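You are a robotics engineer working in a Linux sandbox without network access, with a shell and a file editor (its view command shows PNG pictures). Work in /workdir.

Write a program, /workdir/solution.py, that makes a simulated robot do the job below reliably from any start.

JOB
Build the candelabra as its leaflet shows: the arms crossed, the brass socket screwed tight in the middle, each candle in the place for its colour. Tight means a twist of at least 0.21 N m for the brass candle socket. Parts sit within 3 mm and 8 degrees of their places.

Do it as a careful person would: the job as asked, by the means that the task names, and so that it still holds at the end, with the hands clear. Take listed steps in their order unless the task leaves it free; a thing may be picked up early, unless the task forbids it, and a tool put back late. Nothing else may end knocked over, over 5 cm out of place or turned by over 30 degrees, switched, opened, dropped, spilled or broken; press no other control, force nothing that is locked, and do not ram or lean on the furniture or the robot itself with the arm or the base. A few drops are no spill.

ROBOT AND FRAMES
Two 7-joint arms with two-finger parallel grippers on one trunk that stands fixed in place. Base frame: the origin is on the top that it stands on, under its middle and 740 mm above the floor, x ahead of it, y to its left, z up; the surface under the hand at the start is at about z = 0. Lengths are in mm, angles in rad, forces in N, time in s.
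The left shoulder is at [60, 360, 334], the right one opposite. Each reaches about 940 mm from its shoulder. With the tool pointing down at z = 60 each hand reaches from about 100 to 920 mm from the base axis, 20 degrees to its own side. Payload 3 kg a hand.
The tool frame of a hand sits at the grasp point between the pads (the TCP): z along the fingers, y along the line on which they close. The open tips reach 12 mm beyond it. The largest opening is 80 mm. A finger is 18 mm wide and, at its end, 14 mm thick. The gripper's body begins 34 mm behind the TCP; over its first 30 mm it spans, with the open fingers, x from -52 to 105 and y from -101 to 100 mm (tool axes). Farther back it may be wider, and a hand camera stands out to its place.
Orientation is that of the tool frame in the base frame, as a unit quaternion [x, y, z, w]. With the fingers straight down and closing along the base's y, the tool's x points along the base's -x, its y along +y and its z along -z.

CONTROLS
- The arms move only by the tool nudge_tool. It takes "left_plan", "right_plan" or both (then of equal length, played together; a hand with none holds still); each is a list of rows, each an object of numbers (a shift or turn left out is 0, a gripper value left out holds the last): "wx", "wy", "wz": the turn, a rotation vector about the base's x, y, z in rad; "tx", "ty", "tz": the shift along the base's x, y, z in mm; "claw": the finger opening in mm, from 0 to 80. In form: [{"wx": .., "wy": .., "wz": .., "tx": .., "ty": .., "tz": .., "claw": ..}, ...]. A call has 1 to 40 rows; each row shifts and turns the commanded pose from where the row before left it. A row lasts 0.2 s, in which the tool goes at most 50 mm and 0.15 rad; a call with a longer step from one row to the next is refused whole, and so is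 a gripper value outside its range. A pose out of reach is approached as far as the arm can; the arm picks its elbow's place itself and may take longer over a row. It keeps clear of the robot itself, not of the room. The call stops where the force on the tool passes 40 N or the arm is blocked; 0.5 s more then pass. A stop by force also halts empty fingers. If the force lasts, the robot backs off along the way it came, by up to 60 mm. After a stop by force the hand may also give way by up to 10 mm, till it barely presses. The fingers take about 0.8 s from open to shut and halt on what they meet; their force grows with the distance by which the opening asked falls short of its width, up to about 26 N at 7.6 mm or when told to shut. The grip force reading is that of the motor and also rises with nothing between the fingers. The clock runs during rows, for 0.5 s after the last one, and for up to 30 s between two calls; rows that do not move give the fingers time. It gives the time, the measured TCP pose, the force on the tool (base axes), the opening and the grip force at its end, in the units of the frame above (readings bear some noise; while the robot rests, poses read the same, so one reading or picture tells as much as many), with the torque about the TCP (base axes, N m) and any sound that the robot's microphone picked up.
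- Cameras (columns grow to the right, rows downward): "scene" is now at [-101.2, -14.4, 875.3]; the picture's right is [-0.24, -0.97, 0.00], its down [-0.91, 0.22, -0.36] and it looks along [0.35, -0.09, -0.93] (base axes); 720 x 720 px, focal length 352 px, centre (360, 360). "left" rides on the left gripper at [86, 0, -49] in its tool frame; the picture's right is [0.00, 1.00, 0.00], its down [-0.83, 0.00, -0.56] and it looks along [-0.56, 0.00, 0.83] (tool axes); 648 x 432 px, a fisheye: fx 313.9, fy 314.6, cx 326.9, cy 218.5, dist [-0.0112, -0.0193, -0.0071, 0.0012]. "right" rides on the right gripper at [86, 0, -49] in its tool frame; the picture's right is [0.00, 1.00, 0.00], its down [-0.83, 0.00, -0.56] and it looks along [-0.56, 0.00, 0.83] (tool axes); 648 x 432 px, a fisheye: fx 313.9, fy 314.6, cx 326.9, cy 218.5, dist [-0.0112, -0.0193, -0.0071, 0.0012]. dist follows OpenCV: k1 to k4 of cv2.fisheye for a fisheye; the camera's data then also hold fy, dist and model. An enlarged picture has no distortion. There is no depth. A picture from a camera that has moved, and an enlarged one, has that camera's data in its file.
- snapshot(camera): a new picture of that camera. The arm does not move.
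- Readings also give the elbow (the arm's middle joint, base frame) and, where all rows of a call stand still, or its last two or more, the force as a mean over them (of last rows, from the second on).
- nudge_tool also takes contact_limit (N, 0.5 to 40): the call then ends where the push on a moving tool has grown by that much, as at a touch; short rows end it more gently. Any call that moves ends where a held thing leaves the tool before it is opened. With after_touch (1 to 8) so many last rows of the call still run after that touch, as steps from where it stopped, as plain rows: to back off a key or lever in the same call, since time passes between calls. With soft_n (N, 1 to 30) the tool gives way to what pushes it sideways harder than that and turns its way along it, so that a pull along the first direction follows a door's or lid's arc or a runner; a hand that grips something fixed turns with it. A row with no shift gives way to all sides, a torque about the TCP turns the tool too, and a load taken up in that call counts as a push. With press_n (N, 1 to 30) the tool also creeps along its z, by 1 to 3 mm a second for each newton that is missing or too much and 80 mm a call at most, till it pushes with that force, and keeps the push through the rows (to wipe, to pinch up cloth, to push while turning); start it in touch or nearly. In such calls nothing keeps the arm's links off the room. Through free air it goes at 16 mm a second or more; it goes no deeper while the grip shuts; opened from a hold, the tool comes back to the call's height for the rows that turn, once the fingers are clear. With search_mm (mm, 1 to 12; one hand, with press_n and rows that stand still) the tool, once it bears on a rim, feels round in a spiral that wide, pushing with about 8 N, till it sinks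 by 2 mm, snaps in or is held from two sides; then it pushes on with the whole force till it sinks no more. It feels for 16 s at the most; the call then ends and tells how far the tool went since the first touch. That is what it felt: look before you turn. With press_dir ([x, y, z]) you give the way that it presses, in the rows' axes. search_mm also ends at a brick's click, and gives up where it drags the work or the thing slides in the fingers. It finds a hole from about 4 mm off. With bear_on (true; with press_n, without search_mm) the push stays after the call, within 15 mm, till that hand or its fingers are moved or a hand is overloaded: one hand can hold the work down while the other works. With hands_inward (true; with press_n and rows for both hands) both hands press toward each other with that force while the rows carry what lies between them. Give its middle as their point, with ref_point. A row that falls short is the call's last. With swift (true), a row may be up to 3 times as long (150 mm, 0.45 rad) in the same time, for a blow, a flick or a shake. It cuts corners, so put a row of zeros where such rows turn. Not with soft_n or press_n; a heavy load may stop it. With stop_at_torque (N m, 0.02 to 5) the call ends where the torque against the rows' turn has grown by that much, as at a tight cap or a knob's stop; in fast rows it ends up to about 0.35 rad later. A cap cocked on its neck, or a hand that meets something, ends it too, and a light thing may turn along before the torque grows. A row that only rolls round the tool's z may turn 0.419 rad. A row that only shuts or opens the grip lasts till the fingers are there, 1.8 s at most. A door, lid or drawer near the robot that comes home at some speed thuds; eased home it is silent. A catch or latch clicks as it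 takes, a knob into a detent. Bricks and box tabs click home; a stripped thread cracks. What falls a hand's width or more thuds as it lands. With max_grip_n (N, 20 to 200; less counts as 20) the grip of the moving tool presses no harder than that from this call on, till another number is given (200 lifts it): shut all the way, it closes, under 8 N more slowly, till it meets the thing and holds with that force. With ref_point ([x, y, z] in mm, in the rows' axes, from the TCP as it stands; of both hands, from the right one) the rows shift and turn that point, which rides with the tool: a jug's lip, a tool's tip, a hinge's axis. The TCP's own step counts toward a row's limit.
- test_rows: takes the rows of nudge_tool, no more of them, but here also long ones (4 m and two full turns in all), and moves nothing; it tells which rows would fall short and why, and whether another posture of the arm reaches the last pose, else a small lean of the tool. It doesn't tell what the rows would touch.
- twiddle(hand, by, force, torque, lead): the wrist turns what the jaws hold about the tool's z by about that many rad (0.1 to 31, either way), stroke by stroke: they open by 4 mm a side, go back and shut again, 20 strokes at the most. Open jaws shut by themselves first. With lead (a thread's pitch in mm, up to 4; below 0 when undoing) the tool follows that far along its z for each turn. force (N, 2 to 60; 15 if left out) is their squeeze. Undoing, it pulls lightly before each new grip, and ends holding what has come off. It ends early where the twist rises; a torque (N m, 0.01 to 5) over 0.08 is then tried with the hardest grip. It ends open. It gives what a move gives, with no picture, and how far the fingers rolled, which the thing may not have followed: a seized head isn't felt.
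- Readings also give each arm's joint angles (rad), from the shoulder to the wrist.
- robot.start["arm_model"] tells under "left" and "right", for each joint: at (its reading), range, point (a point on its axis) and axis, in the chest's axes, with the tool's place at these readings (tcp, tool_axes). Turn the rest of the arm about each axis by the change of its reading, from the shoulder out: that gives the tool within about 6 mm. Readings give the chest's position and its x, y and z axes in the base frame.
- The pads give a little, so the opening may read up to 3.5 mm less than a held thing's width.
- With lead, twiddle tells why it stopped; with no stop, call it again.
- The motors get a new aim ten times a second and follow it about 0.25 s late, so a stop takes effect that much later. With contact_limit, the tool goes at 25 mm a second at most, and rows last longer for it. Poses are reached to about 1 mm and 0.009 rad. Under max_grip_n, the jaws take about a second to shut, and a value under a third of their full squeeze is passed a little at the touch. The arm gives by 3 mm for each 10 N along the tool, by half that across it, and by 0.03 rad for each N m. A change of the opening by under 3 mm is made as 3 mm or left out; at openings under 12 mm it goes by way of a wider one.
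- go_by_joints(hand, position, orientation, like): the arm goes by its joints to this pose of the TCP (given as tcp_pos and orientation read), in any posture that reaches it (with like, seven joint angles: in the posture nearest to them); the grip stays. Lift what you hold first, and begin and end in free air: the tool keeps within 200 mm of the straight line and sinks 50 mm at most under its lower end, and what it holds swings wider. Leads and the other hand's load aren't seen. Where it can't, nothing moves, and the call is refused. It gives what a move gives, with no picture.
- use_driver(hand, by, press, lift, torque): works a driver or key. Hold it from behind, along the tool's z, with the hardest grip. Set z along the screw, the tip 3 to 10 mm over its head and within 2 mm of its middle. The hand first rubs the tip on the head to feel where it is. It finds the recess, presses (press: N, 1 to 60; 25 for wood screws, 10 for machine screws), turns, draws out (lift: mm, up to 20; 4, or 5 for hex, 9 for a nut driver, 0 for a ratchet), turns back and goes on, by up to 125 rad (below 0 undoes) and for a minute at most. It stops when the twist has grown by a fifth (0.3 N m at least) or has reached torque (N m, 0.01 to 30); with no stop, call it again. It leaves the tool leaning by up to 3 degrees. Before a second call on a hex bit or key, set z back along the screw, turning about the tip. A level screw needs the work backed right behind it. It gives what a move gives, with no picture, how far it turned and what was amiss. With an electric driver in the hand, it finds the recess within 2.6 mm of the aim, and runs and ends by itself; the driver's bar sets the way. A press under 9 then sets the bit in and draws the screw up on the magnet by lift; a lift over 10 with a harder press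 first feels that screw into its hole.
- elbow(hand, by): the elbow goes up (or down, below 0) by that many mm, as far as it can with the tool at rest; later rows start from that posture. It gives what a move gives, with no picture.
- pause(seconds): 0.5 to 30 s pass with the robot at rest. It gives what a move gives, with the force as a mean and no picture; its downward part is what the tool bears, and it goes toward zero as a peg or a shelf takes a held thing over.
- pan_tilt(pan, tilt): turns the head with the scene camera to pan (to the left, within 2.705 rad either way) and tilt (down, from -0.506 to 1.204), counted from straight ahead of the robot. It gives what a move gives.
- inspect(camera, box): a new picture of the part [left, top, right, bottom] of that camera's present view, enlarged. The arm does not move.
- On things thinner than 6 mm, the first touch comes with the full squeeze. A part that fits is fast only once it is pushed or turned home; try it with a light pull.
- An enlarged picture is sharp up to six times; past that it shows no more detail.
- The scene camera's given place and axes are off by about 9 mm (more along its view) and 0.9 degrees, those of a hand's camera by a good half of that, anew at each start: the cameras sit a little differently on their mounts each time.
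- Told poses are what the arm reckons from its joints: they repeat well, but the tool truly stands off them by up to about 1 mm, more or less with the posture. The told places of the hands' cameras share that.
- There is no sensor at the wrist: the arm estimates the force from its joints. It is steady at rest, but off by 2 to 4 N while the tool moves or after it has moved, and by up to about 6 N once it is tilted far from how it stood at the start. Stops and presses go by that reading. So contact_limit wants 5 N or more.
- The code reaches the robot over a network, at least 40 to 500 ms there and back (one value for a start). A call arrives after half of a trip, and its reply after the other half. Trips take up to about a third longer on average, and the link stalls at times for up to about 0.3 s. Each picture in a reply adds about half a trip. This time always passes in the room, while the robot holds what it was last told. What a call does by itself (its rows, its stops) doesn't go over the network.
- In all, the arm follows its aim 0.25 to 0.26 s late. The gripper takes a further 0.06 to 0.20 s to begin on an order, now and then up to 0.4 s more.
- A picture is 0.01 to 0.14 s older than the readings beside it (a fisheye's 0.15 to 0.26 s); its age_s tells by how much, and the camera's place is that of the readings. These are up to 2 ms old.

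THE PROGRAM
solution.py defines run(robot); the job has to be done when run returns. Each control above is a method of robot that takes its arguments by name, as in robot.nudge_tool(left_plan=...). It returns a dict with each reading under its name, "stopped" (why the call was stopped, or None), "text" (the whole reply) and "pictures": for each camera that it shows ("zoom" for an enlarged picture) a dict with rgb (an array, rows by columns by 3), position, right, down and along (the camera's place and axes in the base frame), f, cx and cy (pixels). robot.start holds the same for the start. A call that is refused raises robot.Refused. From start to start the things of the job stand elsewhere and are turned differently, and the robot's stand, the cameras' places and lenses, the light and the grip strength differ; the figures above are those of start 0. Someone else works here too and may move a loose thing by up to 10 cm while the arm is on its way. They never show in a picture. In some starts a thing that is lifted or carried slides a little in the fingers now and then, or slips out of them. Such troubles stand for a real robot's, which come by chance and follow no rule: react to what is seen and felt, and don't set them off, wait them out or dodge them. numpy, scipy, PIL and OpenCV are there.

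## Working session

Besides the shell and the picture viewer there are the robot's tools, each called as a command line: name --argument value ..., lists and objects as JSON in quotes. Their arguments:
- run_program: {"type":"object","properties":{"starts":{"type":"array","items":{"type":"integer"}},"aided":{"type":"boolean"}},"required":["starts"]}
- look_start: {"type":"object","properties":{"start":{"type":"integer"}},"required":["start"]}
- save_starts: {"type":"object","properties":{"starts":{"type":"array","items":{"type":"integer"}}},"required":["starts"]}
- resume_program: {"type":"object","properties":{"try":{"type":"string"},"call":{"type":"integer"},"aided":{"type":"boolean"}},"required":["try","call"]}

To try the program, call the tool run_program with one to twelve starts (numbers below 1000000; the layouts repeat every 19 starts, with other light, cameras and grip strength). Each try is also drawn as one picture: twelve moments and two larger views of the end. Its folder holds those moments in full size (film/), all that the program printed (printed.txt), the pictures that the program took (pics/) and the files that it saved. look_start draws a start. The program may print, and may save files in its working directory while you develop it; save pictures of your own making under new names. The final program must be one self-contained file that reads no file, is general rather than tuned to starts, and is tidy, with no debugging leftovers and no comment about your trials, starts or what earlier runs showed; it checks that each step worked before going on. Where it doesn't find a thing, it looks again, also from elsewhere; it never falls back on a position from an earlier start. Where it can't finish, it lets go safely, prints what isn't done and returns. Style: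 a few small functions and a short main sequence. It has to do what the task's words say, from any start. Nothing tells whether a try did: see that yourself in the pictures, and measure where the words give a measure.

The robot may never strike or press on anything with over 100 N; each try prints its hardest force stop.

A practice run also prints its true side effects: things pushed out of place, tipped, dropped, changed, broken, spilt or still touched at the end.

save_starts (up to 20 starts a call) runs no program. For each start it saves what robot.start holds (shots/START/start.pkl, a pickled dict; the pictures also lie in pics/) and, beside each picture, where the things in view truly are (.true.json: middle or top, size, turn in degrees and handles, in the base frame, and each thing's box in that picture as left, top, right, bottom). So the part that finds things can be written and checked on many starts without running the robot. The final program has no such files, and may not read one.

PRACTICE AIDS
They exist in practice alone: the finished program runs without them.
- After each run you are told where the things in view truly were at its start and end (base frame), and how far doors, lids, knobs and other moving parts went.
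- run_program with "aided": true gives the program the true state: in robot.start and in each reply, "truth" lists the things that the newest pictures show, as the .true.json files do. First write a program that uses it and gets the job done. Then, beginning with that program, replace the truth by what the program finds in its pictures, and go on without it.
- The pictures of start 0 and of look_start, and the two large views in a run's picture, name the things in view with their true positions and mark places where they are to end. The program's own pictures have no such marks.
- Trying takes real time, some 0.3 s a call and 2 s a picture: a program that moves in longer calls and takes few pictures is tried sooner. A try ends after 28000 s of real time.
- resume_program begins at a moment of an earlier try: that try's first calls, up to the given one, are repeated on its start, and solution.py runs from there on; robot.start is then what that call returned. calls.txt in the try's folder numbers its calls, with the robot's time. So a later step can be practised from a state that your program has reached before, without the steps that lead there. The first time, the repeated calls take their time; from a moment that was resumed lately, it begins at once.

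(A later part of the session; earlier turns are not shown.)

```bash
cd /workdir; cat src/f_parts*; sed -n 1,200p src/g_cell*
```

```text
# ---------------------------------------------------------------- the parts and the leaflet's steps

@dataclass(eq=False)
class Kind:
    name: str
    shape: object
    balls: np.ndarray
    height: float
    width: float        # between the fingers
    grip: float         # height on the part of the pads' middle
    tint: tuple         # shares of red, green and blue
    keyed: bool = False
    ends: tuple = ()    # where a long part can be held besides


@dataclass(eq=False)
class Part:
    kind: Kind
    frame: np.ndarray
    seat: object = None
    vetted: bool = False    # known to stay in easy reach

    def balls(self):
        return placed(self.frame, self.kind.balls)

    def lies(self):
        return bool(lean_of(self.frame) > 0.6)

    def on_side(self):
        return bool(0.6 < lean_of(self.frame) < 2.6)

    def stubby(self):
        """Tells whether it lies and fits between the fingers lengthwise too."""
        return self.on_side() and not self.kind.ends

    def opening(self):
        return np.hypot(self.kind.width, self.kind.height * self.stubby()) + 16

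    def middle(self):
        return carry(self.frame, (0, 0, self.kind.height / 2))


@dataclass(eq=False)
class Seat:
    """A part's place in the frame of the foot, and the peg or cup that takes it."""
    kind: Kind
    place: np.ndarray
    peg: object
    level: float        # height of the place over the peg's origin
    entry: float        # height of the peg's top over the place
    drop: float = 0.0   # how far the part has to slide by itself, since the peg would meet the palm
    thread: float = 0.0  # how far it has to be screwed down
    arm: object = None  # the seat of the arm that carries this one


SILVER, BRASS, WOOD = (0.34, 0.33, 0.33), (0.44, 0.365, 0.195), (0.48, 0.29, 0.23)


def post(low, high, radius, count):
    return chain((0, 0, low), (0, 0, high), radius, count)


def arm_kind(name, reach):
    ends = [(x, 0, z, radius) for x in (-reach, reach) for z, radius in ((4, 13), (19, 6))]
    balls = np.vstack([chain((-reach, 0, 4), (reach, 0, 4), 7, reach // 6), ends, [(0, 0, 2, 14)]])
    return Kind(name, arm_shape(reach), balls, 9, 28, 11, SILVER, True, ((-reach, 0, 4), (reach, 0, 4)))


def candle_kind(colour, tint):
    return Kind(colour + ' candle', TAPER, post(8, 86, 11, 8), 90, 21, 67, tint, ends=((0, 0, 15), (0, 0, 67)))


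FOOT = Kind('foot', Compound((BASE, 0), (STEM, 0)),
            np.vstack([post(35, 128, 6.5, 13), [(0, 0, 5, 26)], np.insert(ring(38, 0)[0][::6], 3, 19, 1)]), 134, 9, 106, SILVER, True)
LONG_BEAD = Kind('long bead', bead_shape(10.55, 12.95, 34), post(10, 24, 14, 3), 34, 26, 21, WOOD)
ROUND_BEAD = Kind('round bead', bead_shape(10.12, 16.41, 26), post(13, 13, 17, 1), 26, 33, 15, WOOD)
ARMS = LONG_ARM, SHORT_ARM = arm_kind('long arm', 100), arm_kind('short arm', 68)
COLLAR = Kind('brass collar', RING, post(6, 6, 13.5, 1), 12, 24, 11, BRASS)
PAN = Kind('drip pan', DISH, np.insert(ring(15, 3)[0][::8], 3, 10, 1), 9, 46, 11, SILVER)
BRASS_SOCKET = Kind('brass socket', socket_shape(15, 11.85), post(10, 29, 17, 3), 40, 30, 26, BRASS)
SILVER_SOCKET = Kind('silver socket', socket_shape(13.75, 11.85), post(10, 29, 16, 3), 40, 27.5, 26, SILVER)
CANDLES = RED, CREAM, ORANGE = (candle_kind('red', (0.6, 0.2, 0.2)), candle_kind('cream', (0.36, 0.34, 0.3)),
                                candle_kind('orange', (0.58, 0.29, 0.13)))
RACK = Kind('rack', Block(230, 48, 0, 26), np.vstack([chain((-104, y, 13), (104, y, 13), 16, 13) for y in (-12, 12)]), 26, 48, 13, (0.4, 0.33, 0.27), True)


def rests(kind):
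    """The poses about the origin in which a kind of part can rest on the table."""
    rolls = [(0, 0)] + [(np.pi / 2, kind.width / 2)] * (kind not in (FOOT, RACK, PAN))
    rolls += [(np.pi, kind.height)] * (kind in (PAN, BRASS_SOCKET, SILVER_SOCKET)) + [(2.18, 16.6)] * (kind in ARMS)
    return [pose((0, np.sin(roll) * kind.height / 2, level), about(0, roll)) for roll, level in rolls]


def leaflet_steps():
    """The seats in the leaflet's order. The long arm lies along x and the short one along y."""
    steps, z, palm = [], 29.9, 33
    for kind in (LONG_BEAD, LONG_ARM, ROUND_BEAD, SHORT_ARM, COLLAR, PAN, BRASS_SOCKET):
        place = upright((0, 0, z), np.pi / 2 * (kind is SHORT_ARM))
        drop = max(FOOT.height - z - kind.grip - palm, 0)
        steps.append(Seat(kind, place, FOOT.shape, z, FOOT.height - z, drop, 5 * (kind is BRASS_SOCKET)))
        z += 3 if kind is PAN else kind.height
    ends = [(arm, arm.place @ pose((x, 0, 0))) for arm, reach in ((steps[1], 100), (steps[3], 68)) for x in (reach, -reach)]
    steps += [Seat(PAN, raised(end, 9), ARM_END, 9, 16, arm=arm) for arm, end in ends]
    steps += [Seat(SILVER_SOCKET, raised(end, 12), Compound((DISH, 0), (PIN, 0)), 3, 13, arm=arm) for arm, end in ends]
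    cups = [(RED, steps[6]), (CREAM, steps[-2]), (CREAM, steps[-1]), (ORANGE, steps[-4]), (ORANGE, steps[-3])]
    return steps + [Seat(kind, raised(cup.place, 18), cup.kind.shape, 18, 22, arm=cup.arm) for kind, cup in cups]


STEPS = leaflet_steps()
KINDS = list(dict.fromkeys([FOOT, RACK] + [seat.kind for seat in STEPS]))
# ---------------------------------------------------------------- planning moves

HEADINGS = np.arange(24) * np.pi / 12
TILTS = (0, 0.25, 0.5, 0.6, -0.25, -0.5, -0.7, -0.9, -1.05)
SKEWS = np.add.outer((0, np.pi), (-0.5, -0.25, 0, 0.25, 0.5)).ravel()
HOVER = 50
NOTHING = np.zeros((0, 4))


class Cell:
    """The two hands and what is known to stand on the table."""

    def __init__(self, robot):
        self.hands = [Hand(robot, side) for side in SIDES]
        self.troubles = (Setback, robot.Refused)
        self.room = np.vstack([TRUNK, chain((560, -760, 150), (560, 760, 150), 150, 28), (600 + FAR, 0, 0, FAR)])
        self.parts, self.handled = [], None
        self.setbacks, self.site_ready = 0, False
        self.tried, self.failed = [], []    # tool poses of this attempt at a step, and of those that went wrong

    @property
    def foot(self):
        return next((part for part in self.parts if part.kind is FOOT), None)

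    def put_foot(self, frame):
        """Notes where the foot stands, with all that is seated on it."""
        change = upright(frame[:3, 3] * (1, 1, 0), yaw_of(frame)) @ inv(self.foot.frame)
        for part in self.built():
            part.frame = change @ part.frame

    def put_seat(self, seat, at):
        """Notes where a seat is found: its arm turns on the stem, and the foot moves by the rest."""
        if seat.arm:
            stem = pose(self.foot.frame[:3, 3])
            angle = bearing(at - stem[:3, 3]) - bearing(self.place(seat)[:3, 3] - stem[:3, 3])
            for part in self.parts:
                if part.seat and seat.arm in (part.seat, part.seat.arm):
                    part.frame = rolled(stem, angle) @ inv(stem) @ part.frame
        self.put_foot(shifted(self.foot.frame, at - self.place(seat)[:3, 3]))

    def built(self):
        return [part for part in self.parts if part.seat or part.kind is FOOT]

    def seated(self, seat):
        return next((part for part in self.parts if part.seat is seat), None)

    def place(self, seat):
        """Where a seat is now. The arms have some play on the stem."""
        arm = seat.arm and self.seated(seat.arm)
        return (arm.frame @ inv(seat.arm.place) if arm else self.foot.frame) @ seat.place

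    def loose(self, kind):
        return [part for part in self.parts if part.kind is kind and not part.seat]

    def missing(self):
        needed = Counter([FOOT, RACK] + [seat.kind for seat in STEPS])
        return list((needed - Counter(part.kind for part in self.parts)).elements())

    def held(self):
        return next((hand.part for hand in self.hands if hand.part), None)

    def ready_first(self):
        return sorted(self.hands, key=Hand.parked)

    def other(self, hand):
        return self.hands[hand is self.hands[0]]

    def things(self, *without):
        """The balls of the room and of the parts on the table."""
        return np.vstack([self.room] + [part.balls() for part in self.parts if part not in without])

    def obstacles(self, hand, *without):
        """What stands in a hand's way while the other arm is parked."""
        return np.vstack([self.things(hand.part, *without), self.other(hand).body(PARKED)])


def find_way(cell, hand, q, after=None):
    """A clear way to a posture: from where the arm is, or from the pick of a move with its part in the fingers."""
    part = after.part if after else hand.part
    load = np.vstack([fingers(part.kind.width), placed(inv(after.grasp), part.kind.balls)]) if after else hand.load()
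    obstacles = np.vstack([TABLE, cell.things(part, cell.other(hand).part), cell.other(hand).body()])
    way = route(hand.side, after.pick if after else hand.joints, q, obstacles, load, hand.trail)
    if way is not None and len(way) > 2:
        hand.trail = [*hand.trail[-10:], *way]
    return way


def travel(cell, hand, q, goal=None):
    """Takes an arm to a posture by a clear way."""
    way, hand.hover = find_way(cell, hand, q), 0
    if way is None:
        raise Setback('no clear way for the %s arm' % hand.side)
    for n in range(1, len(way)):
        hand.swing(way[n - 1], way[n], goal if n == len(way) - 1 else None)
    hand.hover = hand.aim[2, 3]


def park(cell, hand):
    if not hand.parked():
        travel(cell, hand, PARKED)


def visit(cell, hand, tool):
    """Takes a hand to a pose in free air, if it can get there."""
    obstacles = np.vstack([TABLE, cell.obstacles(hand)])
    q, strain = posture(hand.side, tool, obstacles, hand.joints)
    if strain > 3 or clearance(placed(tool, np.vstack([PALM, hand.load()])), obstacles) < 15:
        return False
    park(cell, cell.other(hand))
    if not hand.reaches(tool) or find_way(cell, hand, q) is None:
        return False
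    travel(cell, hand, q, tool)
    hand.rest()
    return True


def lookouts(cell, point):
    """Takes the hands in turn to poses over a point of the candelabra."""
    height = max(part.balls()[:, 2].max() for part in cell.built()) + 55
    for hand, off in product(cell.ready_first(), (0.8, -0.8, 0, 1.6, -1.6)):
        if visit(cell, hand, pose((*point[:2], height), pointing(hand.heading_to(point) + off))):
            yield hand


class Reach:
    """Rates tool poses that a hand comes down to from a hover, among given obstacles."""

    def __init__(self, cell, hand, obstacles, gap, hover, touched=TABLE):
        self.cell, self.hand, self.obstacles, self.hover = cell, hand, obstacles, hover
        self.body, self.touched, self.known = np.vstack([PALM, fingers(gap)]), touched, {}

    def __call__(self, tool):
        if label(tool) not in self.known:
            self.known[label(tool)] = self.rate(tool)
        return self.known[label(tool)]

    def rate(self, tool):
        """The cost of a tool pose, and the posture for the hover."""
        side, way = self.hand.side, np.array([raised(tool, z) for z in np.linspace(0, self.hover, 4)])
        room = clearance(placed(way, self.body), self.obstacles).min()
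        if min(room, clearance(placed(tool, PALM), self.touched)) < 3:
            return np.inf, None
        obstacles = np.vstack([TABLE, self.obstacles])
        low, low_strain = posture(side, tool, obstacles)
        high, high_strain = (None, np.inf) if low is None else posture(side, way[-1], obstacles, low)
        if high is None or abs(high - low).max() > 0.9:
            return np.inf, None
        cost = max(low_strain, high_strain) + 0.12 * max(25 - room, 0) + 1.2 * (np.pi - lean_of(tool))
        cost += 3 * sum(norm((tool - past)[:2, 3]) < 25 and norm((tool - past)[:3, :3]) < 0.6 for past in self.cell.failed)
        return cost + 0.05 * abs(high - self.hand.joints).max(), high


def around(point, heading, tilt):
    """The tool pose with the pads' middle at a point, or as low over it as the table lets the finger tips go."""
    x, y, z = point
    return pose((x, y, max(z, 9 * (np.cos(tilt) + abs(np.sin(tilt))) + 1.8)), pointing(heading, tilt)) @ pose((0, 0, -3))


def grasps(part, tilts):
    """Tool poses that hold a part by its sides, or a stubby one by its ends."""
    kind, axis = part.kind, bearing(part.frame[:, 2])
    if kind is FOOT:
        headings = yaw_of(part.frame) + HEADINGS[::6]
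    elif kind.keyed:
        headings = yaw_of(part.frame) + SKEWS
    else:
        headings = axis + HEADINGS[::12] if part.on_side() else HEADINGS
    handles = list(product([carry(part.frame, (0, 0, kind.grip))], headings))
    handles += list(product([part.middle() + (0, 0, 5)], axis + HEADINGS[6::12])) * part.stubby()
    return [around(point, heading, tilt) for (point, heading), tilt in product(handles, tilts)]


def handholds(part):
    """Tool poses by which a part can be towed: a long one by its middle or an end, another by its near side.

    A pan is too flat for that and is hooked with one of the open fingers."""
    if part.kind.ends:
        ends = carry(part.frame, part.kind.ends)
        return [around(*choice) for choice in product([*ends, part.middle()], bearing(ends[1] - ends[0]) + SKEWS, TILTS)]
    tools = [around(part.middle() - about(2, heading)[:, 0] * 0.23 * part.kind.width * np.sign(tilt), heading, tilt)
             for heading, tilt in product(HEADINGS, TILTS)]
    if part.kind is PAN:
        return [raised(tool, 1.7) @ pose((0, side * (part.opening() / 2 + 7), 0)) for tool, side in product(tools, (-1, 1))]
    return tools


def poses_of(kind, frame):
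    """The poses in which a part fills the same place."""
    return [rolled(frame, yaw) for yaw in ((0, np.pi) if kind.keyed else HEADINGS)]


def seat_reach(cell, hand, seat):
    obstacles = cell.obstacles(hand)
    beside = obstacles[norm(obstacles[:, :2] - cell.place(seat)[:2, 3], axis=1) > 17]
    return Reach(cell, hand, beside, seat.kind.width + 12, seat.entry - seat.drop + 75)


def seat_cost(cell, hand, seat):
    reach = seat_reach(cell, hand, seat)
    return min(reach(tool)[0] for tool in grasps(Part(seat.kind, raised(cell.place(seat), seat.drop)), [0]))
```

```bash
cd /workdir; sed -n 201,400p src/g_cell*
```

```text
@dataclass(eq=False)
class Move:
    cost: float
    hand: Hand
    part: Part
    grasp: np.ndarray       # the tool in the frame of the part
    pick: np.ndarray        # posture over the part
    goal: np.ndarray        # the part's pose when it is let go
    put: np.ndarray         # posture over the goal

    def stops(self):
        ends = ([] if self.hand.part else [(self.part.frame, self.pick)]) + [(self.goal, self.put)]
        return [tool for frame, q in ends for tool in (frame @ self.grasp, forward(self.hand.side, q)[0])]


def picks(cell, hand, part, tools, extra=NOTHING):
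    """Those of the tool poses in which an empty hand can get hold of a part: cost, grasp and the posture over it."""
    obstacles, found = np.vstack([cell.obstacles(hand, part), extra]), []
    reach = Reach(cell, hand, obstacles, part.opening(), HOVER, np.vstack([TABLE, part.balls()]))
    for tool in tools:
        cost, over = reach(tool)
        if over is not None:
            sight = chain((raised(tool, HOVER) @ hand.camera)[:3, 3], tool[:3, 3], 7, 12)[:9]
            grasp = inv(part.frame) @ tool
            found.append((cost + 3 * (clearance(sight, obstacles) < 0) + 1.5 * abs(grasp[2, 1]) + 0.4 * hand.parked(), grasp, over))
    return found


def pick_cost(cell, part, tilts, hands, extra=NOTHING):
    return min((cost for hand in hands for cost, _, _ in picks(cell, hand, part, grasps(part, tilts), extra)), default=np.inf)


def holds(cell, hand, part, tilts):
    """The picks of a part; while a part is held, only that hold."""
    if hand.part is part:
        return [(0, inv(hand.hold), hand.joints)]
    return [] if cell.held() else picks(cell, hand, part, grasps(part, tilts))


def moves(part, ways, goals, put):
    """The moves that join one of the ways to hold a part with one of its goals."""
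    for (cost, grasp, over_part), goal in product(ways, goals):
        tool = goal @ grasp
        put_cost, over_goal = put(tool) if abs(tool[2, 1]) < 0.2 and tool[2, 2] < 0 else (np.inf, None)
        if over_goal is not None:
            yield Move(cost + put_cost + 0.15 * abs(over_goal - over_part).max(), put.hand, part, grasp, over_part, goal, over_goal)


def cheapest(cell, found):
    """The cheapest move that the robot can make, or None. The hand that it does not need is parked."""
    barred = set()
    for move in sorted(found, key=lambda move: move.cost):
        if label(move.pick) not in barred:
            park(cell, cell.other(move.hand))
            if all(map(move.hand.reaches, move.stops())):
                if find_way(cell, move.hand, move.pick) is not None and find_way(cell, move.hand, move.put, move) is not None:
                    return move
                barred.add(label(move.pick))


def plan_seating(cell, seat):
    """The best way to take a part straight from above and seat it, or None."""
    goals = poses_of(seat.kind, raised(cell.place(seat), seat.drop))
    found = []
    for hand in cell.hands:
        put = seat_reach(cell, hand, seat)
        for part in cell.loose(seat.kind):
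            if not part.lies():
                found += moves(part, holds(cell, hand, part, [0]), goals, put)
    return cheapest(cell, found)


def plan_stroke(cell, socket):
    """The best long clockwise turn that a hand can give the socket, or None."""
    found = []
    for hand in cell.hands:
        reach = table_reach(cell, hand, socket)
        for cost, grasp, over in picks(cell, hand, socket, grasps(socket, [0])):
            q = over
            for angle in HEADINGS[1:12]:
                before, (more, q) = q, reach(rolled(socket.frame, -angle) @ grasp)
                if q is None or abs(q - before).max() > 0.6:
                    break
                cost = max(cost, more)
                found.append(Move(cost + 8 / angle, hand, socket, grasp, over, rolled(socket.frame, -angle), q))
    return cheapest(cell, found)


def finished(foot, seats=STEPS):
    """The balls of the candelabra on a foot."""
    return np.vstack([placed(foot, FOOT.balls)] + [placed(foot @ seat.place, seat.kind.balls) for seat in seats])


def hemmed_in(cell, part, hands):
    """Tells whether none of the hands could take a part straight from above once the candelabra has grown."""
    seats = STEPS[:max(n for n, seat in enumerate(STEPS) if seat.kind is part.kind)]
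    return part.lies() or pick_cost(cell, part, [0], hands, finished(cell.foot.frame, seats)) > 4


def rehearse(cell, foot):
    """How hard it is to reach all seats, and the candles in the rack, with the foot in this pose."""
    trial, cost = copy(cell), 0
    trial.parts = [part for part in cell.parts if part.kind in (RACK, *CANDLES)]
    if clearance(finished(foot), trial.things()) < 12:
        return np.inf
    trial.parts.append(Part(FOOT, foot))
    if any(hemmed_in(trial, part, cell.hands) for kind in CANDLES for part in trial.loose(kind)):
        return np.inf
    for seat in STEPS:
        cost = max(cost, min(seat_cost(trial, hand, seat) for hand in cell.hands))
        trial.parts.append(Part(seat.kind, trial.place(seat), seat))
    return cost


def free_spots(cell, part, obstacles):
    """A few places on the table with much room around them, the nearer the better."""
    spots = grid((200, 400), 20) + (370, 0)
    obstacles = obstacles[obstacles[:, 2] - obstacles[:, 3] < 250]
    gaps, way = cdist(spots, obstacles[:, :2]) - obstacles[:, 3], norm(spots - part.frame[:2, 3], axis=1)
    size = (norm(part.kind.balls[:, :2], axis=1) + part.kind.balls[:, 3]).max()
    tall = obstacles[:, 2] + obstacles[:, 3] > 55
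    merit = np.minimum(gaps.min(1) - size, 40) + np.minimum(gaps[:, tall].min(1), 220 if part is cell.foot else 130) / 2
    merit -= 0.03 * way + 0.5 * np.maximum(300 - cdist(spots, [(60, 360), (60, -360)]).min(1), 0)
    for _ in range(12):
        best = merit.argmax()
        yield np.r_[spots[best], 0]
        merit[norm(spots - spots[best], axis=1) < 70] = -np.inf


def table_reach(cell, hand, part):
    return Reach(cell, hand, cell.obstacles(hand, part), part.opening(), HOVER)


def landings(part):
    """Poses about the origin in which a part may be let go on its way to standing, the best first.

    The hand that has turned a part over cannot come as low as the table, so the part may have to fall a little."""
    if part.on_side():
        return [pose((0, 0, max(25 - part.kind.grip, 0))), shifted(part.frame, -part.middle() * (1, 1, 0))]
    return [pose((0, 0, z), about(0, 1.35)) for z in (36, 44)] if part.lies() else [pose()]


def stands_up(cell, part, limit):
    """Tells whether a hand can stand a lying part up on the spot at less than this cost."""
    goals = poses_of(part.kind, shifted(landings(part)[0], part.middle() * (1, 1, 0)))
    return any(move.cost < limit for hand in cell.hands
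               for move in moves(part, picks(cell, hand, part, grasps(part, TILTS)), goals, table_reach(cell, hand, part)))


def plan_setting_aside(cell, part, suits):
    """The best way to stand a part on a free spot, one that suits if there is any, or None.

    A lying part that cannot be stood up as it lies is laid down where it can be."""
    kind = part.kind
    ways = {hand: holds(cell, hand, part, TILTS) for hand in cell.hands}
    obstacles = np.vstack([cell.things(*cell.built()) if part is cell.foot else cell.things(part)]
                          + [finished(cell.foot.frame, STEPS[:4])] * (part is not cell.foot))
    spots = list(free_spots(cell, part, obstacles)) * any(ways.values())
    for choosy, landing, spot in product((True, False), landings(part), spots):
        goals = [rolled(shifted(landing, spot), yaw) for yaw in HEADINGS]
        goals = [goal for goal in goals if clearance(placed(goal, kind.balls), obstacles) > 8]
        if goals and (not choosy or suits(upright(spot))):
            if part.on_side() and lean_of(landing) > 1:
                goals = [goal for goal in goals[::2] if stands_up(cell, Part(kind, goal), 7 if choosy else 10)]
            move = cheapest(cell, [move for hand in cell.hands for move in moves(part, ways[hand], goals, table_reach(cell, hand, part))])
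            if move:
                return move


def plan_sliding(cell, part, tools, goals):
    """The best way to move the fingers level from one of the tool poses, as far as to one of the goals, or None."""
    def direct(move):
        way = np.linspace(part.frame, move.goal, 7) @ move.grasp
        body = placed(way, np.vstack([PALM, fingers(part.opening())]))
        return abs(move.put - move.pick).max() < 0.7 and clearance(body, cell.things(part)).min() > 0

    return cheapest(cell, filter(direct, [move for hand in cell.hands for move in moves(
        part, picks(cell, hand, part, tools), goals, table_reach(cell, hand, part))]))


def plan_towing(cell, part):
    """The best way to slide a part to where it is easy to take, or None."""
    def passable(by):
        x, y, _ = part.middle() + by
        gaps = clearance(placed(np.linspace(part.frame, shifted(part.frame, by), 12), part.kind.balls), cell.things(part))
        return by.any() and x > 150 and abs(y) <= max(abs(part.middle()[1]), 450) and gaps.min() > min(gaps[0] - 2, 2)

    goals = [shifted(part.frame, by) for by in filter(passable, grid((140, 140, 0), 70))]
    trial = copy(cell)
    trial.parts = [other for other in cell.parts if other is not part]
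    costs = [pick_cost(trial, Part(part.kind, goal), TILTS[::2], cell.hands) for goal in goals]
    for limit in (3, 4.5):
        move = plan_sliding(cell, part, handholds(part), [goal for goal, cost in zip(goals, costs) if cost < limit])
        if move:
            return move
```

```bash
cd /workdir; cat src/h_work*
```

```text
# ---------------------------------------------------------------- handling the parts

LEAD = 1.25     # of the thread
TWIST = 0.26    # N m


def measure(shape, frame, view, reach, slack, yaws=(0,), step=0.7):
    """Fits a shape near the frame where it is expected. Reach is how far to search along each axis."""
    frames = [pose(frame[:3, 3], about(2, yaw) @ frame[:3, :3]) for yaw in yaws]
    return fit(shape, frames, view, grid(reach, step), slack, blur_mm=0.6 * step)


def close_up(hand, kind, frame, radius=42):
    return hand.look(carry(frame, (0, 0, max(kind.height - 30, kind.height / 2))), radius)


def locate(cell, hand, part):
    """Looks closely at a part and corrects its pose."""
    kind, turns = part.kind, part.kind.keyed or part.on_side()
    view = close_up(hand, kind, part.frame)
    view.cover = np.vstack([NOTHING] + [other.balls() for other in cell.parts if other is not part])
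    frame, seen = measure(kind.shape, part.frame, view, (5, 5, 6) if part.seat else (13, 13, 0),
                          (3, 3, 3 if part.seat else 0.5, 0, 0, 0.1 * turns), (-0.08, 0, 0.08) if turns else (0,))
    if seen < 0.42:
        raise Setback('the %s is not where it was' % kind.name)
    part.frame = frame


def approach(cell, move):
    """Brings the open fingers around a part."""
    hand, part = move.hand, move.part
    cell.handled, cell.tried = part, [part.frame @ move.grasp, move.goal @ move.grasp]
    if abs(hand.gap - part.opening()) > 3:
        hand.jaws(part.opening())
    travel(cell, hand, move.pick, raised(part.frame @ move.grasp, HOVER))
    hand.rest()
    locate(cell, hand, part)
    tool = part.frame @ move.grasp
    if hand.glide(raised(tool, 22)):
        hand.probe(22, 5, 10)
    if norm((hand.tool - tool)[:3, 3]) > 3.5:
        raise Setback('the fingers did not get around the ' + part.kind.name)


def grip(hand, kind, span):
    hand.jaws(0)
    if not -5.5 < hand.gap + 1 - span < 3.5:
        hand.jaws(span + 16)
        raise Setback('the fingers missed the ' + kind.name)


def seize(cell, move):
    hand, part = move.hand, move.part
    span = part.kind.height if abs(move.grasp[2, 1]) > 0.7 else part.kind.width
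    approach(cell, move)
    grip(hand, part.kind, span)
    hand.part, hand.hold, hand.span = part, inv(hand.tool) @ part.frame, span


def take(cell, move):
    """Lifts a part, unless it is held already. It is put back if there is no way out with it."""
    hand = move.hand
    if not hand.part:
        seize(cell, move)
        hand.glide(raised(hand.aim, 45), 12)
        if find_way(cell, hand, move.put) is None:
            hand.probe(45, 5, 8)
            let_go(hand)
            raise Setback('no way out with the ' + move.part.kind.name)


def measure_hold(hand):
    """Finds how the held part sits in the fingers, where it may have slid, leant or turned."""
    kind, axes, pivot = hand.part.kind, hand.tool[:3, :3], pose((0, 0, 3))
    view, fits = hand.look(carry(hand.tool @ hand.hold, (0, 0, kind.height / 2)), 34), []
    offsets = (grid((3, 2, 5), 0.7) + (0, 0, 2)) @ axes.T
    for yaw in sorted(grid([0.28 * kind.keyed], 0.035)[:, 0], key=abs):
        leans = (0, -0.03, 0.03, -0.07, 0.07, -0.12, 0.12) if kind.keyed else (0, -0.12, 0.12)
        frames = [hand.tool @ pivot @ pose(axes=turn((0, lean, yaw))) @ inv(pivot) @ hand.hold for lean in leans]
        fits.append(fit(kind.shape, frames, view, offsets, (2, 2, 2, 0.01, 0.05, 0.05 * kind.keyed), axes))
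    frame, seen = max(fits, key=lambda result: result[1])
    if seen < 0.22:
        raise Setback('the %s does not sit well in the fingers' % kind.name)
    hand.hold = inv(hand.tool) @ frame


def measure_peg(cell, hand, seat, yaw):
    """Looks at the peg from two heights and at the held part. Gives the part's place."""
    peg, top = raised(cell.place(seat), -seat.level), carry(cell.place(seat), (0, 0, seat.entry))
    on_stem = seat.peg is FOOT.shape
    stack = np.vstack([NOTHING] + [part.balls() for part in cell.parts if part.seat and on_stem])
    hand.rest(0.8)
    if seat.kind.keyed:
        measure_hold(hand)
    far = hand.look(top - (0, 0, 75), 80) if on_stem else hand.look(top - (0, 0, 10), 40)
    far.cover = np.vstack([stack, placed(hand.tool, hand.load())])
    slack = (2, 2, 0.6, 0.002, 0.002, 0.05 * on_stem)
    found, seen = measure(seat.peg, peg, far, (11, 11, 0), slack)
    if seen < 0.25:
        raise Setback('the place for the %s is not where it was' % seat.kind.name)
    shift = (found - peg)[:3, 3] * (1, 1, 0)
    hand.glide(upright(top + shift + (0, 0, 28), yaw) @ inv(hand.hold), rest=3)
    measure_hold(hand)
    near = hand.look(top + shift - (0, 0, 8), 18 if on_stem else 28)
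    near.cover = stack[stack[:, 2] < 105]
    found, seen = refine(seat.peg, found, [far, near], slack)
    tip = carry(found, (0, 0, seat.level + seat.entry))
    return upright(tip - (0, 0, seat.entry), yaw + difference(peg, found)[5])


def let_go(hand):
    part, hand.part = hand.part, None
    part.frame = hand.tool @ hand.hold
    hand.jaws(hand.span + 12)


def lower(cell, hand, seat, yaw):
    """Brings the held part down on its peg. Tells whether it went on."""
    place = measure_peg(cell, hand, seat, yaw)
    if not seat.kind.keyed:
        place = upright(place[:3, 3], yaw_of(hand.tool @ hand.hold))
    hand.glide(raised(place, seat.entry + 7) @ inv(hand.hold), 12)
    hand.probe(seat.entry - seat.drop - seat.thread + 6.5, 2.5, 9 if seat.arm else 14)
    home = place[2, 3] + seat.drop + seat.thread + 3
    if (hand.tool @ hand.hold)[2, 3] > home:
        hand.feel_in(8)
        place = hand.tool @ hand.hold
    cell.put_seat(seat, place[:3, 3])
    return (hand.tool @ hand.hold)[2, 3] < home


def sighted(hand, kind, place):
    """The pose of a part that is seen to sit in a place, or None."""
    reach, yaws = ((2, 2, 5), np.linspace(-0.1, 0.1, 7)) if kind.keyed else ((4, 4, 5), [0])
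    frame, seen = measure(kind.shape, place, close_up(hand, kind, place, 75 if kind.keyed else 42), reach,
                          (1, 1, 3, 0.03, 0.03, 0.1 * kind.keyed), yaws)
    miss = difference(place, frame)
    if seen > 0.25 and norm(miss[:2]) < 5 and abs(miss[2]) < 3.5 and abs(miss[3:]).max() < 0.14:
        return upright(place[:3, 3], yaw_of(frame))


def check_seat(cell, part, seat, above, *hands):
    """Makes sure by a picture that a part sits so far above its seat; in doubt, looks from elsewhere too."""
    place = raised(cell.place(seat), above)
    for hand in concatenated(hands, islice(lookouts(cell, place[:3, 3]), 2)):
        frame = sighted(hand, part.kind, place)
        if frame is not None:
            part.frame, part.seat = frame, seat
            return
    raise Setback('the %s is not in its place' % part.kind.name)


def put_on(cell, move, seat):
    hand, part = move.hand, move.part
    travel(cell, hand, move.put, raised(move.goal @ move.grasp, seat.entry - seat.drop + 75))
    for _ in range(4):
        if lower(cell, hand, seat, yaw_of(move.goal)):
            break
        hand.lift()
    else:
        raise Setback('the %s would not go on' % part.kind.name)
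    let_go(hand)
    hand.glide(raised(hand.aim, seat.entry - seat.drop + 30), 15, rest=2)
    check_seat(cell, part, seat, seat.thread, hand)


def bear_on(hand):
    """Grips the socket and bears down on it, so that the foot stays put."""
    grip(hand, BRASS_SOCKET, BRASS_SOCKET.width)
    hand.glide(raised(hand.aim, -4))


def stroke(hand, angle):
    """Turns the socket by an angle. Tells whether it went the whole way."""
    bear_on(hand)
    through = hand.glide(raised(rolled(hand.aim, angle), angle * LEAD / (2 * np.pi)), 12, stop_at_torque=TWIST)
    hand.jaws(BRASS_SOCKET.width + 12)
    return through


def tighten(hand):
    """Turns the socket in small steps till it resists. Gives its twist: the drop in torque as the fingers open."""
    bear_on(hand)
    slack = hand.torque[2]
    for _ in range(14):
        hand.glide(rolled(hand.aim, -0.05))
        if hand.torque[2] - slack > TWIST + 0.04:
            break
    strained = hand.torque[2]
    hand.jaws(BRASS_SOCKET.width + 12)
    return strained - hand.torque[2]


def screw(cell, seat):
    """Screws the socket down till it is measured to be tight."""
    socket = cell.seated(seat)
    move = plan_stroke(cell, socket)
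    if not move:
        raise Setback('no way to turn the brass socket')
    hand, angle = move.hand, difference(socket.frame, move.goal)[5]
    approach(cell, move)
    start, turned = raised(hand.aim, (cell.place(seat) - socket.frame)[2, 3] + 3), 0
    while turned < 45:
        hand.glide(start)
        turned -= angle
        if not stroke(hand, angle) or turned > 30:
            hand.glide(start)
            if tighten(hand) > TWIST:
                hand.glide(raised(hand.aim, 40), 15, rest=2)
                return check_seat(cell, socket, seat, 0, hand)
    raise Setback('the brass socket does not get tight')


def slide(cell, move, opening):
    """Slides a part over the table with the fingers this far open, and forgets it: it may have turned or rolled."""
    approach(cell, move)
    move.hand.jaws(opening)
    if move.hand.gap < 4:
        move.hand.jaws(move.part.opening())
        raise Setback('the fingers missed the ' + move.part.kind.name)
    move.hand.glide(raised(move.goal @ move.grasp, 1), 5, contact_limit=15)
    move.hand.jaws(move.part.opening())
    move.hand.lift()
    cell.parts.remove(move.part)


def topple(cell, arm):
    """Pushes over an arm that lies on its side, with a finger against the top of its hub."""
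    tools = [around((*arm.middle()[:2], 29), *choice) for choice in product(yaw_of(arm.frame) + SKEWS, TILTS)]
    move = plan_sliding(cell, arm, tools, [shifted(arm.frame, -42 * unit(arm.frame[:3, 2] * (1, 1, 0)))])
    if move:
        slide(cell, move, arm.opening())
    return bool(move)


def tow(cell, part):
    """Pulls a part out of a corner."""
    move = plan_towing(cell, part)
    if move:
        slide(cell, move, part.opening() if part.kind is PAN else 0)
    return bool(move)


def relocate(cell, part, suits):
    """Carries a part to a free spot. One that is left to fall over there is forgotten."""
    move = plan_setting_aside(cell, part, suits)
    if not move:
        return False
    hand, tool, inverted = move.hand, move.goal @ move.grasp, part.lies() and not part.on_side()
    take(cell, move)
    travel(cell, hand, move.put, raised(tool, HOVER))
    hand.glide(raised(tool, 12))
    hand.probe(13, 2.5, 8)
    if part is cell.foot:
        cell.put_foot(move.goal)
    let_go(hand)
    part.frame = move.goal if lean_of(move.goal) > 1 else upright(move.goal[:3, 3] * (1, 1, 0), yaw_of(move.goal))
    part.vetted = not part.lies()
    if inverted:
        cell.parts.remove(part)
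    hand.lift()
    return True


def set_aside(cell, part, suits=lambda frame: True):
    """Brings a part nearer to standing on a free spot of the table."""
    cell.handled = part
    if part.kind in ARMS and part.lies():
        done = topple(cell, part) or tow(cell, part)
    else:
        cornered = not cell.held() and part is not cell.foot and pick_cost(cell, part, TILTS, cell.hands) > 5
        done = cornered and tow(cell, part) or relocate(cell, part, suits)
    if not done:
        raise Setback('no way to move the ' + part.kind.name)
```

```bash
cd /workdir; cat src/i_survey* src/j_cal* src/k_main*
```

```text
# ---------------------------------------------------------------- finding the things

def tints(view):
    rgb = cv2.GaussianBlur(view.rgb.astype(np.float32), (0, 0), 0.8) + 3
    return rgb / rgb.sum(2, keepdims=True)


def table_tint(view):
    pixels = view.project(grid((130, 400, 0), 10) + (270, 0, 0))
    x, y = pixels[view.shows(pixels)].astype(int).T
    return np.median(tints(view)[y, x], 0)


def stands_out(tint, table):
    return norm(tint - table, axis=-1) > 0.075


def tints_within(view, points):
    outline = hull(view.project(points)).astype(np.int32)
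    return tints(view)[cv2.fillConvexPoly(np.zeros(view.rgb.shape[:2], np.uint8), outline, 1) > 0]


def hull(pixels):
    return cv2.convexHull(pixels.astype(np.float32))[:, 0]


def outline(view, kind, frame):
    return hull(view.project(carry(frame, kind.shape.edges(carry(inv(frame), view.eye))[0])))


def box_centre(points):
    return (points.min(0) + points.max(0)) / 2


def paint(mask, view, balls, value):
    for ball in balls:
        radius = ball[3] * view.pixels_per_mm(ball[:3])
        cv2.circle(mask, tuple(map(int, view.project(ball[:3]))), int(radius + 1), value, -1)


def blobs(hand, view, known):
    """Outlines of what stands on the table, well in view, outside the known balls."""
    mask = stands_out(tints(view), table_tint(view)).astype(np.uint8)
    paint(mask, view, known + (0, 0, 0, 3), 0)
    paint(mask, view, placed(view.told @ inv(hand.camera), np.vstack([hand.load(), PALM[:13]])) + (0, 0, 0, 2), 1)
    count, labels = cv2.connectedComponents(cv2.morphologyEx(mask, cv2.MORPH_CLOSE, np.ones((3, 3))))
    for label in range(1, count):
        pixels = np.argwhere(labels == label)[:, ::-1]
        points = view.on_level(hull(pixels), 15)
        steep = unit(view.eye - box_centre(points))[2] > 0.76
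        if len(pixels) > 50 and view.shows(pixels).all() and steep and cdist(points, points).max() < 380:
            yield hull(pixels)


def stances(kind):
    """For each way in which a kind of part can rest on the table: its poses about the origin."""
    size = np.ptp(kind.balls[:, :3], axis=0).max() + kind.width
    for rest in rests(kind):
        if abs(rest[2, 2]) < 0.9:
            yaws = np.arange(0, 2 * np.pi, (5 if kind.keyed else 9) / size)
        else:
            yaws = np.arange(0, np.pi, 5 / size) if kind.keyed and kind is not FOOT else [0]
        yield [upright((0, 0, 0), yaw) @ rest for yaw in yaws]


def guesses(view, blob, kind, hidden):
    """The poses of a kind of part in which its outline is much like the blob. A share of it may be hidden."""
    rated, level, area = [], min(kind.height / 2, 30), cv2.contourArea(blob)
    middle = view.on_level(box_centre(blob), level)
    for frames in stances(kind):
        for frame in frames:
            frame = shifted(frame, middle * (1, 1, 0))
            shape = outline(view, kind, frame)
            if not 0.3 * (1 - hidden) < area / cv2.contourArea(shape) < 3.5:
                break
            common = cv2.intersectConvexConvex(blob, shape + box_centre(blob) - box_centre(shape))[0]
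            rated.append((common / (area + cv2.contourArea(shape) - common),
                          shifted(frame, middle - view.on_level(box_centre(shape), level))))
    best = max([likeness for likeness, _ in rated] + [0.5])
    return [frame for likeness, frame in rated if likeness > (best - 0.15) * (1 - hidden)]


def fit_foot(shape, frame, view, reach=35, step=1.5):
    """Finds the foot near a frame, with a camera that may sit well off its told place."""
    return fit(shape, [frame], view, grid((reach, reach, 0), step), (9, 9, 9, 0.015, 0.015, 0), blur_mm=step / 1.5, coarse=(2.5, 1.8, 1.3))


def identify(cell, hand, overview, blob, kinds, hidden):
    """Enlarges a blob and tells which part it is, if any. A part is unlikely to be upside down unless it was handled."""
    points = overview.on_level(blob, 15)
    size = cdist(points, points).max()
    view, reach = hand.look(box_centre(points), size / 2 + 20), 10 + 0.06 * size
    tint = tints_within(view, points)
    tint = tint[stands_out(tint, table_tint(overview))]
    best, part = 0.33, None
    for kind in kinds if len(tint) else ():
        unlike = norm(np.median(tint, 0) - kind.tint)
        doubt = 0.2 if cell.handled and cell.handled.kind is kind else 0.5
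        offsets = grid((reach + hidden * kind.height / 2) * np.array([1, 1, 0]), reach / 11)
        for inverted, frames in groupby(guesses(overview, blob, kind, hidden) if unlike < 0.13 else [], lambda frame: frame[2, 2] < -0.9):
            frame, seen = fit_foot(BASE, next(frames), view) if kind is FOOT else fit(
                kind.shape, list(frames), view, offsets, (3, 3, 4, 0, 0, 0.1), blur_mm=reach / 15)
            level = min(rests(kind), key=lambda rest: abs(rest - frame)[2, 2])[2, 3]
            found = Part(kind, pose(view.on_level(view.project(frame[:3, 3]), level), frame[:3, :3]))
            merit = seen - 2 * unlike - doubt * inverted
            if merit > best and clearance(found.balls(), cell.things()) > -18:
                best, part = merit, found
    return part


def candles_in(hand, rack):
    """Finds the candles in the rack's holes and tells them by the tints at their tops."""
    view = hand.look(carry(rack.frame, (0, 0, 50)), 135)
    for x in np.arange(-2, 3) * 46:
        frame, seen = measure(TAPER, rack.frame @ pose((x, 0, 5)), view, (2, 2, 0), (1, 1, 0.5, 0, 0, 0))
        top = tints_within(view, carry(frame, np.vstack([ring(7, z)[0] for z in (65, 80)])))
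        for kind in CANDLES:
            if seen > 0.24 and (norm(top - kind.tint, axis=1) < 0.06).sum() > 0.55 * len(top):
                yield Part(kind, frame)


def scan(cell, hand, kinds, stray):
    """Adds the missing parts of these kinds that the hand's camera shows. A stray one is known by a piece of it."""
    def note(part):
        if part and part.kind in cell.missing() and all(norm(part.middle() - known.middle()) > 15 for known in cell.parts):
            cell.parts.append(part)

    view, known = hand.overview(), cell.things() if stray else cell.things()[len(cell.room):]
    for blob in list(blobs(hand, view, known[known[:, 3] < FAR])):
        note(identify(cell, hand, view, blob, cell.missing() if stray else kinds, 0.7 * stray))
    for rack in cell.loose(RACK):
        if set(CANDLES) & set(cell.missing()) and unit(view.eye - rack.middle())[2] > 0.76:
            for candle in candles_in(hand, rack):
                note(candle)


def vantages(cell, hands, targets):
    """Takes the hands in turn to poses from which they look down on the targets."""
    for off, hand in product(np.roll((0, -1.1, 1.1), max(cell.setbacks - 1, 0)), hands):
        for target in targets(hand):
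            camera = pose(axes=pointing(hand.heading_to(target) + off, -0.35)) @ hand.camera
            if visit(cell, hand, pose(target - 460 * camera[:3, 2], camera[:3, :3]) @ inv(hand.camera)):
                yield hand


def whole_table(hand):
    return np.array([(400, 200, 0), (330, 500, 0), (180, 130, 0)]) * (1, SIDES[hand.side], 1)


def survey(cell, kinds):
    """Looks over the table till no part of these kinds is missing. A last one may have rolled up against something."""
    stands = enumerate(islice(vantages(cell, cell.ready_first(), whole_table), 16))
    while set(kinds) & set(cell.missing()):
        count, hand = next(stands, (0, None))
        if hand is None:
            raise Setback('could not find: ' + ', '.join(kind.name for kind in cell.missing() if kind in kinds))
        scan(cell, hand, kinds, count >= 6 and len(cell.missing()) == 1)


def find_leaflet(cell):
    """Finds the leaflet, which leans toward the wall, and makes both obstacles."""
    frames = [upright(at + (480, 0, 0), yaw) for at in grid((120, 480, 0), 60) for yaw in (-0.05, 0, 0.05)]
    for hand in vantages(cell, cell.hands, whole_table):
        view = hand.overview()
        shown = [frame for frame in frames if view.shows(view.project(carry(frame, LEAFLET.lines[0][:60]))).all()]
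        frame, seen = fit(LEAFLET, shown or frames, view, grid((32, 32, 0), 4), (10, 10, 1, 0, 0.02, 0.05), blur_mm=3)
        if seen > 0.7:
            face = [(14, y, -8) + share * SLANT for y in np.linspace(-198, 198, 16) for share in np.linspace(0.05, 0.97, 12)]
            wall = (frame[0, 3] + 190 + FAR, 0, 0, FAR)
            cell.room = np.vstack([TRUNK, wall, placed(frame, np.insert(face, 3, 20, 1))])
            return
    raise Setback('could not find the leaflet')


def track_foot(cell):
    """Finds the foot anew near where it stood."""
    foot = cell.foot
    for hand in vantages(cell, cell.ready_first(), lambda hand: [foot.frame[:3, 3]]):
        frame, seen = fit_foot(BASE, foot.frame, hand.look(foot.frame[:3, 3], 190), 115, 2.2)
        if seen > 0.22:
            cell.site_ready = cell.site_ready and norm((frame - foot.frame)[:2, 3]) < 6
            return cell.put_foot(frame)
    raise Setback('could not find the foot')


def orient_stem(cell):
    """Measures how the square stem is turned."""
    foot = cell.foot
    for hand in lookouts(cell, foot.middle()):
        view = hand.look(carry(foot.frame, (0, 0, 125)), 18)
        frame, seen = measure(STEM, foot.frame, view, (2.8, 2.8, 0), (1, 1, 0.5, 0, 0, 0.1), np.arange(-0.8, 0.8, 0.1))
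        if seen > 0.3:
            return cell.put_foot(frame)
    raise Setback('could not tell how the foot is turned')


def orient_arm(cell, hand, arm):
    """Measures how a seated arm is turned; the foot is taken to turn with the long one. Tells whether it was seen."""
    view = hand.look(arm.middle(), 125)
    view.cover = np.vstack([part.balls() for part in cell.built() if part is not arm])
    frame, seen = measure(arm.kind.shape, arm.frame, view, (2.8, 2.8, 0), (1, 1, 0.5, 0, 0, 0.1), np.arange(-1.56, 1.57, 0.02), 1.4)
    if seen > 0.25 and arm.kind is LONG_ARM:
        cell.put_foot(rolled(cell.foot.frame, difference(arm.frame, frame)[5]))
    elif seen > 0.25:
        arm.frame = upright(arm.frame[:3, 3], yaw_of(frame))
    return seen > 0.25


def orient(cell):
    """Measures how the candelabra is turned."""
    arms = [arm for arm in map(cell.seated, STEPS) if arm and arm.kind.keyed]
    if not arms:
        return orient_stem(cell)
    if not any(all(orient_arm(cell, hand, arm) for arm in arms) for hand in lookouts(cell, cell.foot.middle())):
        raise Setback('could not tell how the arms are turned')
# ---------------------------------------------------------------- calibrating the cameras

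def best_mount(hand, foot, sights):
    """The camera's mount and the foot's place that agree best with the sightings of the foot."""
    marks = np.array([(0, 0, 8), (0, 0, 130)])

    def misfit(x):
        errors = [x[:3] / 6, x[3:6] / 0.01, (x[6:] - foot[:2, 3]) / 20]
        for told, sighted in sights:
            seen = carry(sighted, marks)
            miss = carry(inv(told @ pose(x[:3], turn(x[3:6]))), marks + (*x[6:], 0)) - seen
            errors.append((miss - 0.8 * unit(seen) * (miss * unit(seen)).sum(1, keepdims=True)).ravel() / 0.25)
        return np.concatenate(errors)

    x = least_squares(misfit, np.r_[difference(np.eye(4), hand.mount), foot[:2, 3]], loss='soft_l1', x_scale='jac').x
    return pose(x[:3], turn(x[3:6])), upright((*x[6:], 0), yaw_of(foot))


def calibrate(cell, hand):
    """Looks at the foot from several sides to learn how the camera sits on the hand."""
    foot, sights = cell.foot, []
    stands = [(0, 290, 0), (1.3, 180, 0), (1.2, 225, 70), (-1.2, 225, -50), (-1.3, 180, 0), (0, 180, 0),
              (0.7, 300, 0), (-0.7, 300, 0), (0.6, 190, 0), (-0.6, 190, 0), (2, 200, 0), (-2, 200, 0)]
    for tilt, (off, height, ahead) in product((0, -0.35, 0.35), stands):
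        axes = pointing(hand.heading_to(foot.middle()) + off, tilt)
        if len(sights) < 6 and visit(cell, hand, pose(foot.frame[:3, 3] - axes @ (ahead, 0, height), axes)):
            view = hand.look(foot.middle(), 100)
            found, seen = fit_foot(Compound((BASE, 0), (THREAD, 0)), foot.frame, view)
            if seen < 0.3 or sights[1:] and norm((found - foot.frame)[:2, 3]) > 7:
                raise Setback('the foot is not where it was')
            sights.append((view.told, inv(view.frame) @ found))
            hand.mount, foot.frame = best_mount(hand, foot.frame, sights)
    if len(sights) < 4:
        raise Setback('too few sights of the foot')
# ---------------------------------------------------------------- the job

def rise(cell):
    """Takes both hands up and back from where they start."""
    for hand in cell.hands:
        x, y, z = hand.aim[:3, 3]
        hand.glide(pose((min(x, 440), y, max(z, 400)), hand.aim[:3, :3]), 40)


def recover(cell):
    """Lifts the hands clear, looks where the foot is and forgets what may have moved."""
    cell.setbacks, cell.failed, cell.tried = cell.setbacks + 1, cell.failed + cell.tried, []
    for hand in cell.hands:
        hand.lift()
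    if cell.foot and cell.held() is cell.foot:
        set_aside(cell, cell.foot)
    if cell.foot:
        track_foot(cell)
    if cell.site_ready:
        orient(cell)
    if cell.held() and (cell.setbacks > 1 or not cell.site_ready):
        set_aside(cell, cell.held())
    doubtful = cell.parts if cell.setbacks % 4 == 0 or cell.handled and cell.handled.kind in CANDLES else [cell.handled]
    if not cell.held():
        cell.parts = [part for part in cell.parts if part in cell.built() or part not in doubtful]


def persist(cell, step, *arguments):
    """Does a step, and after a setback takes stock and tries again."""
    cell.setbacks, cell.failed, cell.tried = 0, [], []
    for attempt in range(12):
        try:
            if attempt:
                recover(cell)
            return step(cell, *arguments)
        except cell.troubles as setback:
            print('Setback:', setback)
    raise Setback('gave up after twelve tries')


def prepare(cell):
    rise(cell)
    persist(cell, find_leaflet)
    persist(cell, survey, [FOOT])
    for hand in reversed(cell.hands):
        persist(cell, calibrate, hand)
    persist(cell, find_leaflet)


def choose_site(cell):
    """Chooses the way of the long arm; a foot that stands too cramped is first moved."""
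    for limit in (4, 6, np.inf):
        choices = [rolled(cell.foot.frame, yaw) for yaw in (0, np.pi / 2)]
        costs = [rehearse(cell, foot) for foot in choices]
        if min(costs) < limit:
            return cell.put_foot(choices[np.argmin(costs)])
        set_aside(cell, cell.foot, lambda foot: rehearse(cell, foot) < 3)
        orient(cell)
    raise Setback('no room for the candelabra')


def clear_for(cell, part, hands):
    """Moves a part toward where one of the hands can take it straight from above."""
    set_aside(cell, part, lambda frame: not hemmed_in(cell, Part(part.kind, frame), hands))
    survey(cell, KINDS)


def make_room(cell):
    """Settles where the candelabra is to grow, and moves the parts that it would hem in."""
    if not cell.site_ready:
        if not cell.seated(STEPS[1]):
            choose_site(cell)
        for part in cell.parts:
            part.vetted = False
        cell.site_ready = True
    for _ in range(60):
        doubtful = [part for kind in KINDS[2:] for part in cell.loose(kind) if not part.vetted]
        if not doubtful or cell.held():
            return
        doubtful[0].vetted = True
        if hemmed_in(cell, doubtful[0], cell.hands):
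            clear_for(cell, doubtful[0], cell.hands)


def take_stock(cell, seat):
    """Finds all the parts. One that is nowhere on the table may have dropped into its seat."""
    if not cell.site_ready:
        orient(cell)
    try:
        survey(cell, KINDS)
    except Setback:
        if cell.missing() != [seat.kind]:
            raise
        part = Part(seat.kind, cell.place(seat))
        check_seat(cell, part, seat, seat.thread)
        cell.parts.append(part)


def fill(cell, seat):
    """Puts a part in its seat; one that lies or stands awkwardly is first stood on a free spot."""
    take_stock(cell, seat)
    if cell.seated(seat):
        return
    make_room(cell)
    for _ in range(4):
        move = plan_seating(cell, seat)
        if move:
            take(cell, move)
            return put_on(cell, move, seat)
        hands = [hand for hand in cell.hands if seat_cost(cell, hand, seat) < np.inf]
        if not hands:
            break
        spares = cell.loose(seat.kind)
        clear_for(cell, cell.held() or spares[cell.setbacks % len(spares)], hands)
    raise Setback('no way to bring the %s to its place' % seat.kind.name)


def withdraw(cell):
    """Puts down what is still held and takes the hands away."""
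    for hand in cell.ready_first():
        hand.lift()
        if hand.part:
            set_aside(cell, hand.part)
        park(cell, hand)


def run(robot):
    cell = Cell(robot)
    try:
        prepare(cell)
        for seat in STEPS:
            persist(cell, fill, seat)
            if seat.thread:
                persist(cell, screw, seat)
                persist(cell, orient)
    except cell.troubles as setback:
        print('Not done (%s):' % setback, ', '.join(seat.kind.name for seat in STEPS if not cell.seated(seat)))
    try:
        withdraw(cell)
    except cell.troubles as setback:
        print('The hands are not parked:', setback)
```

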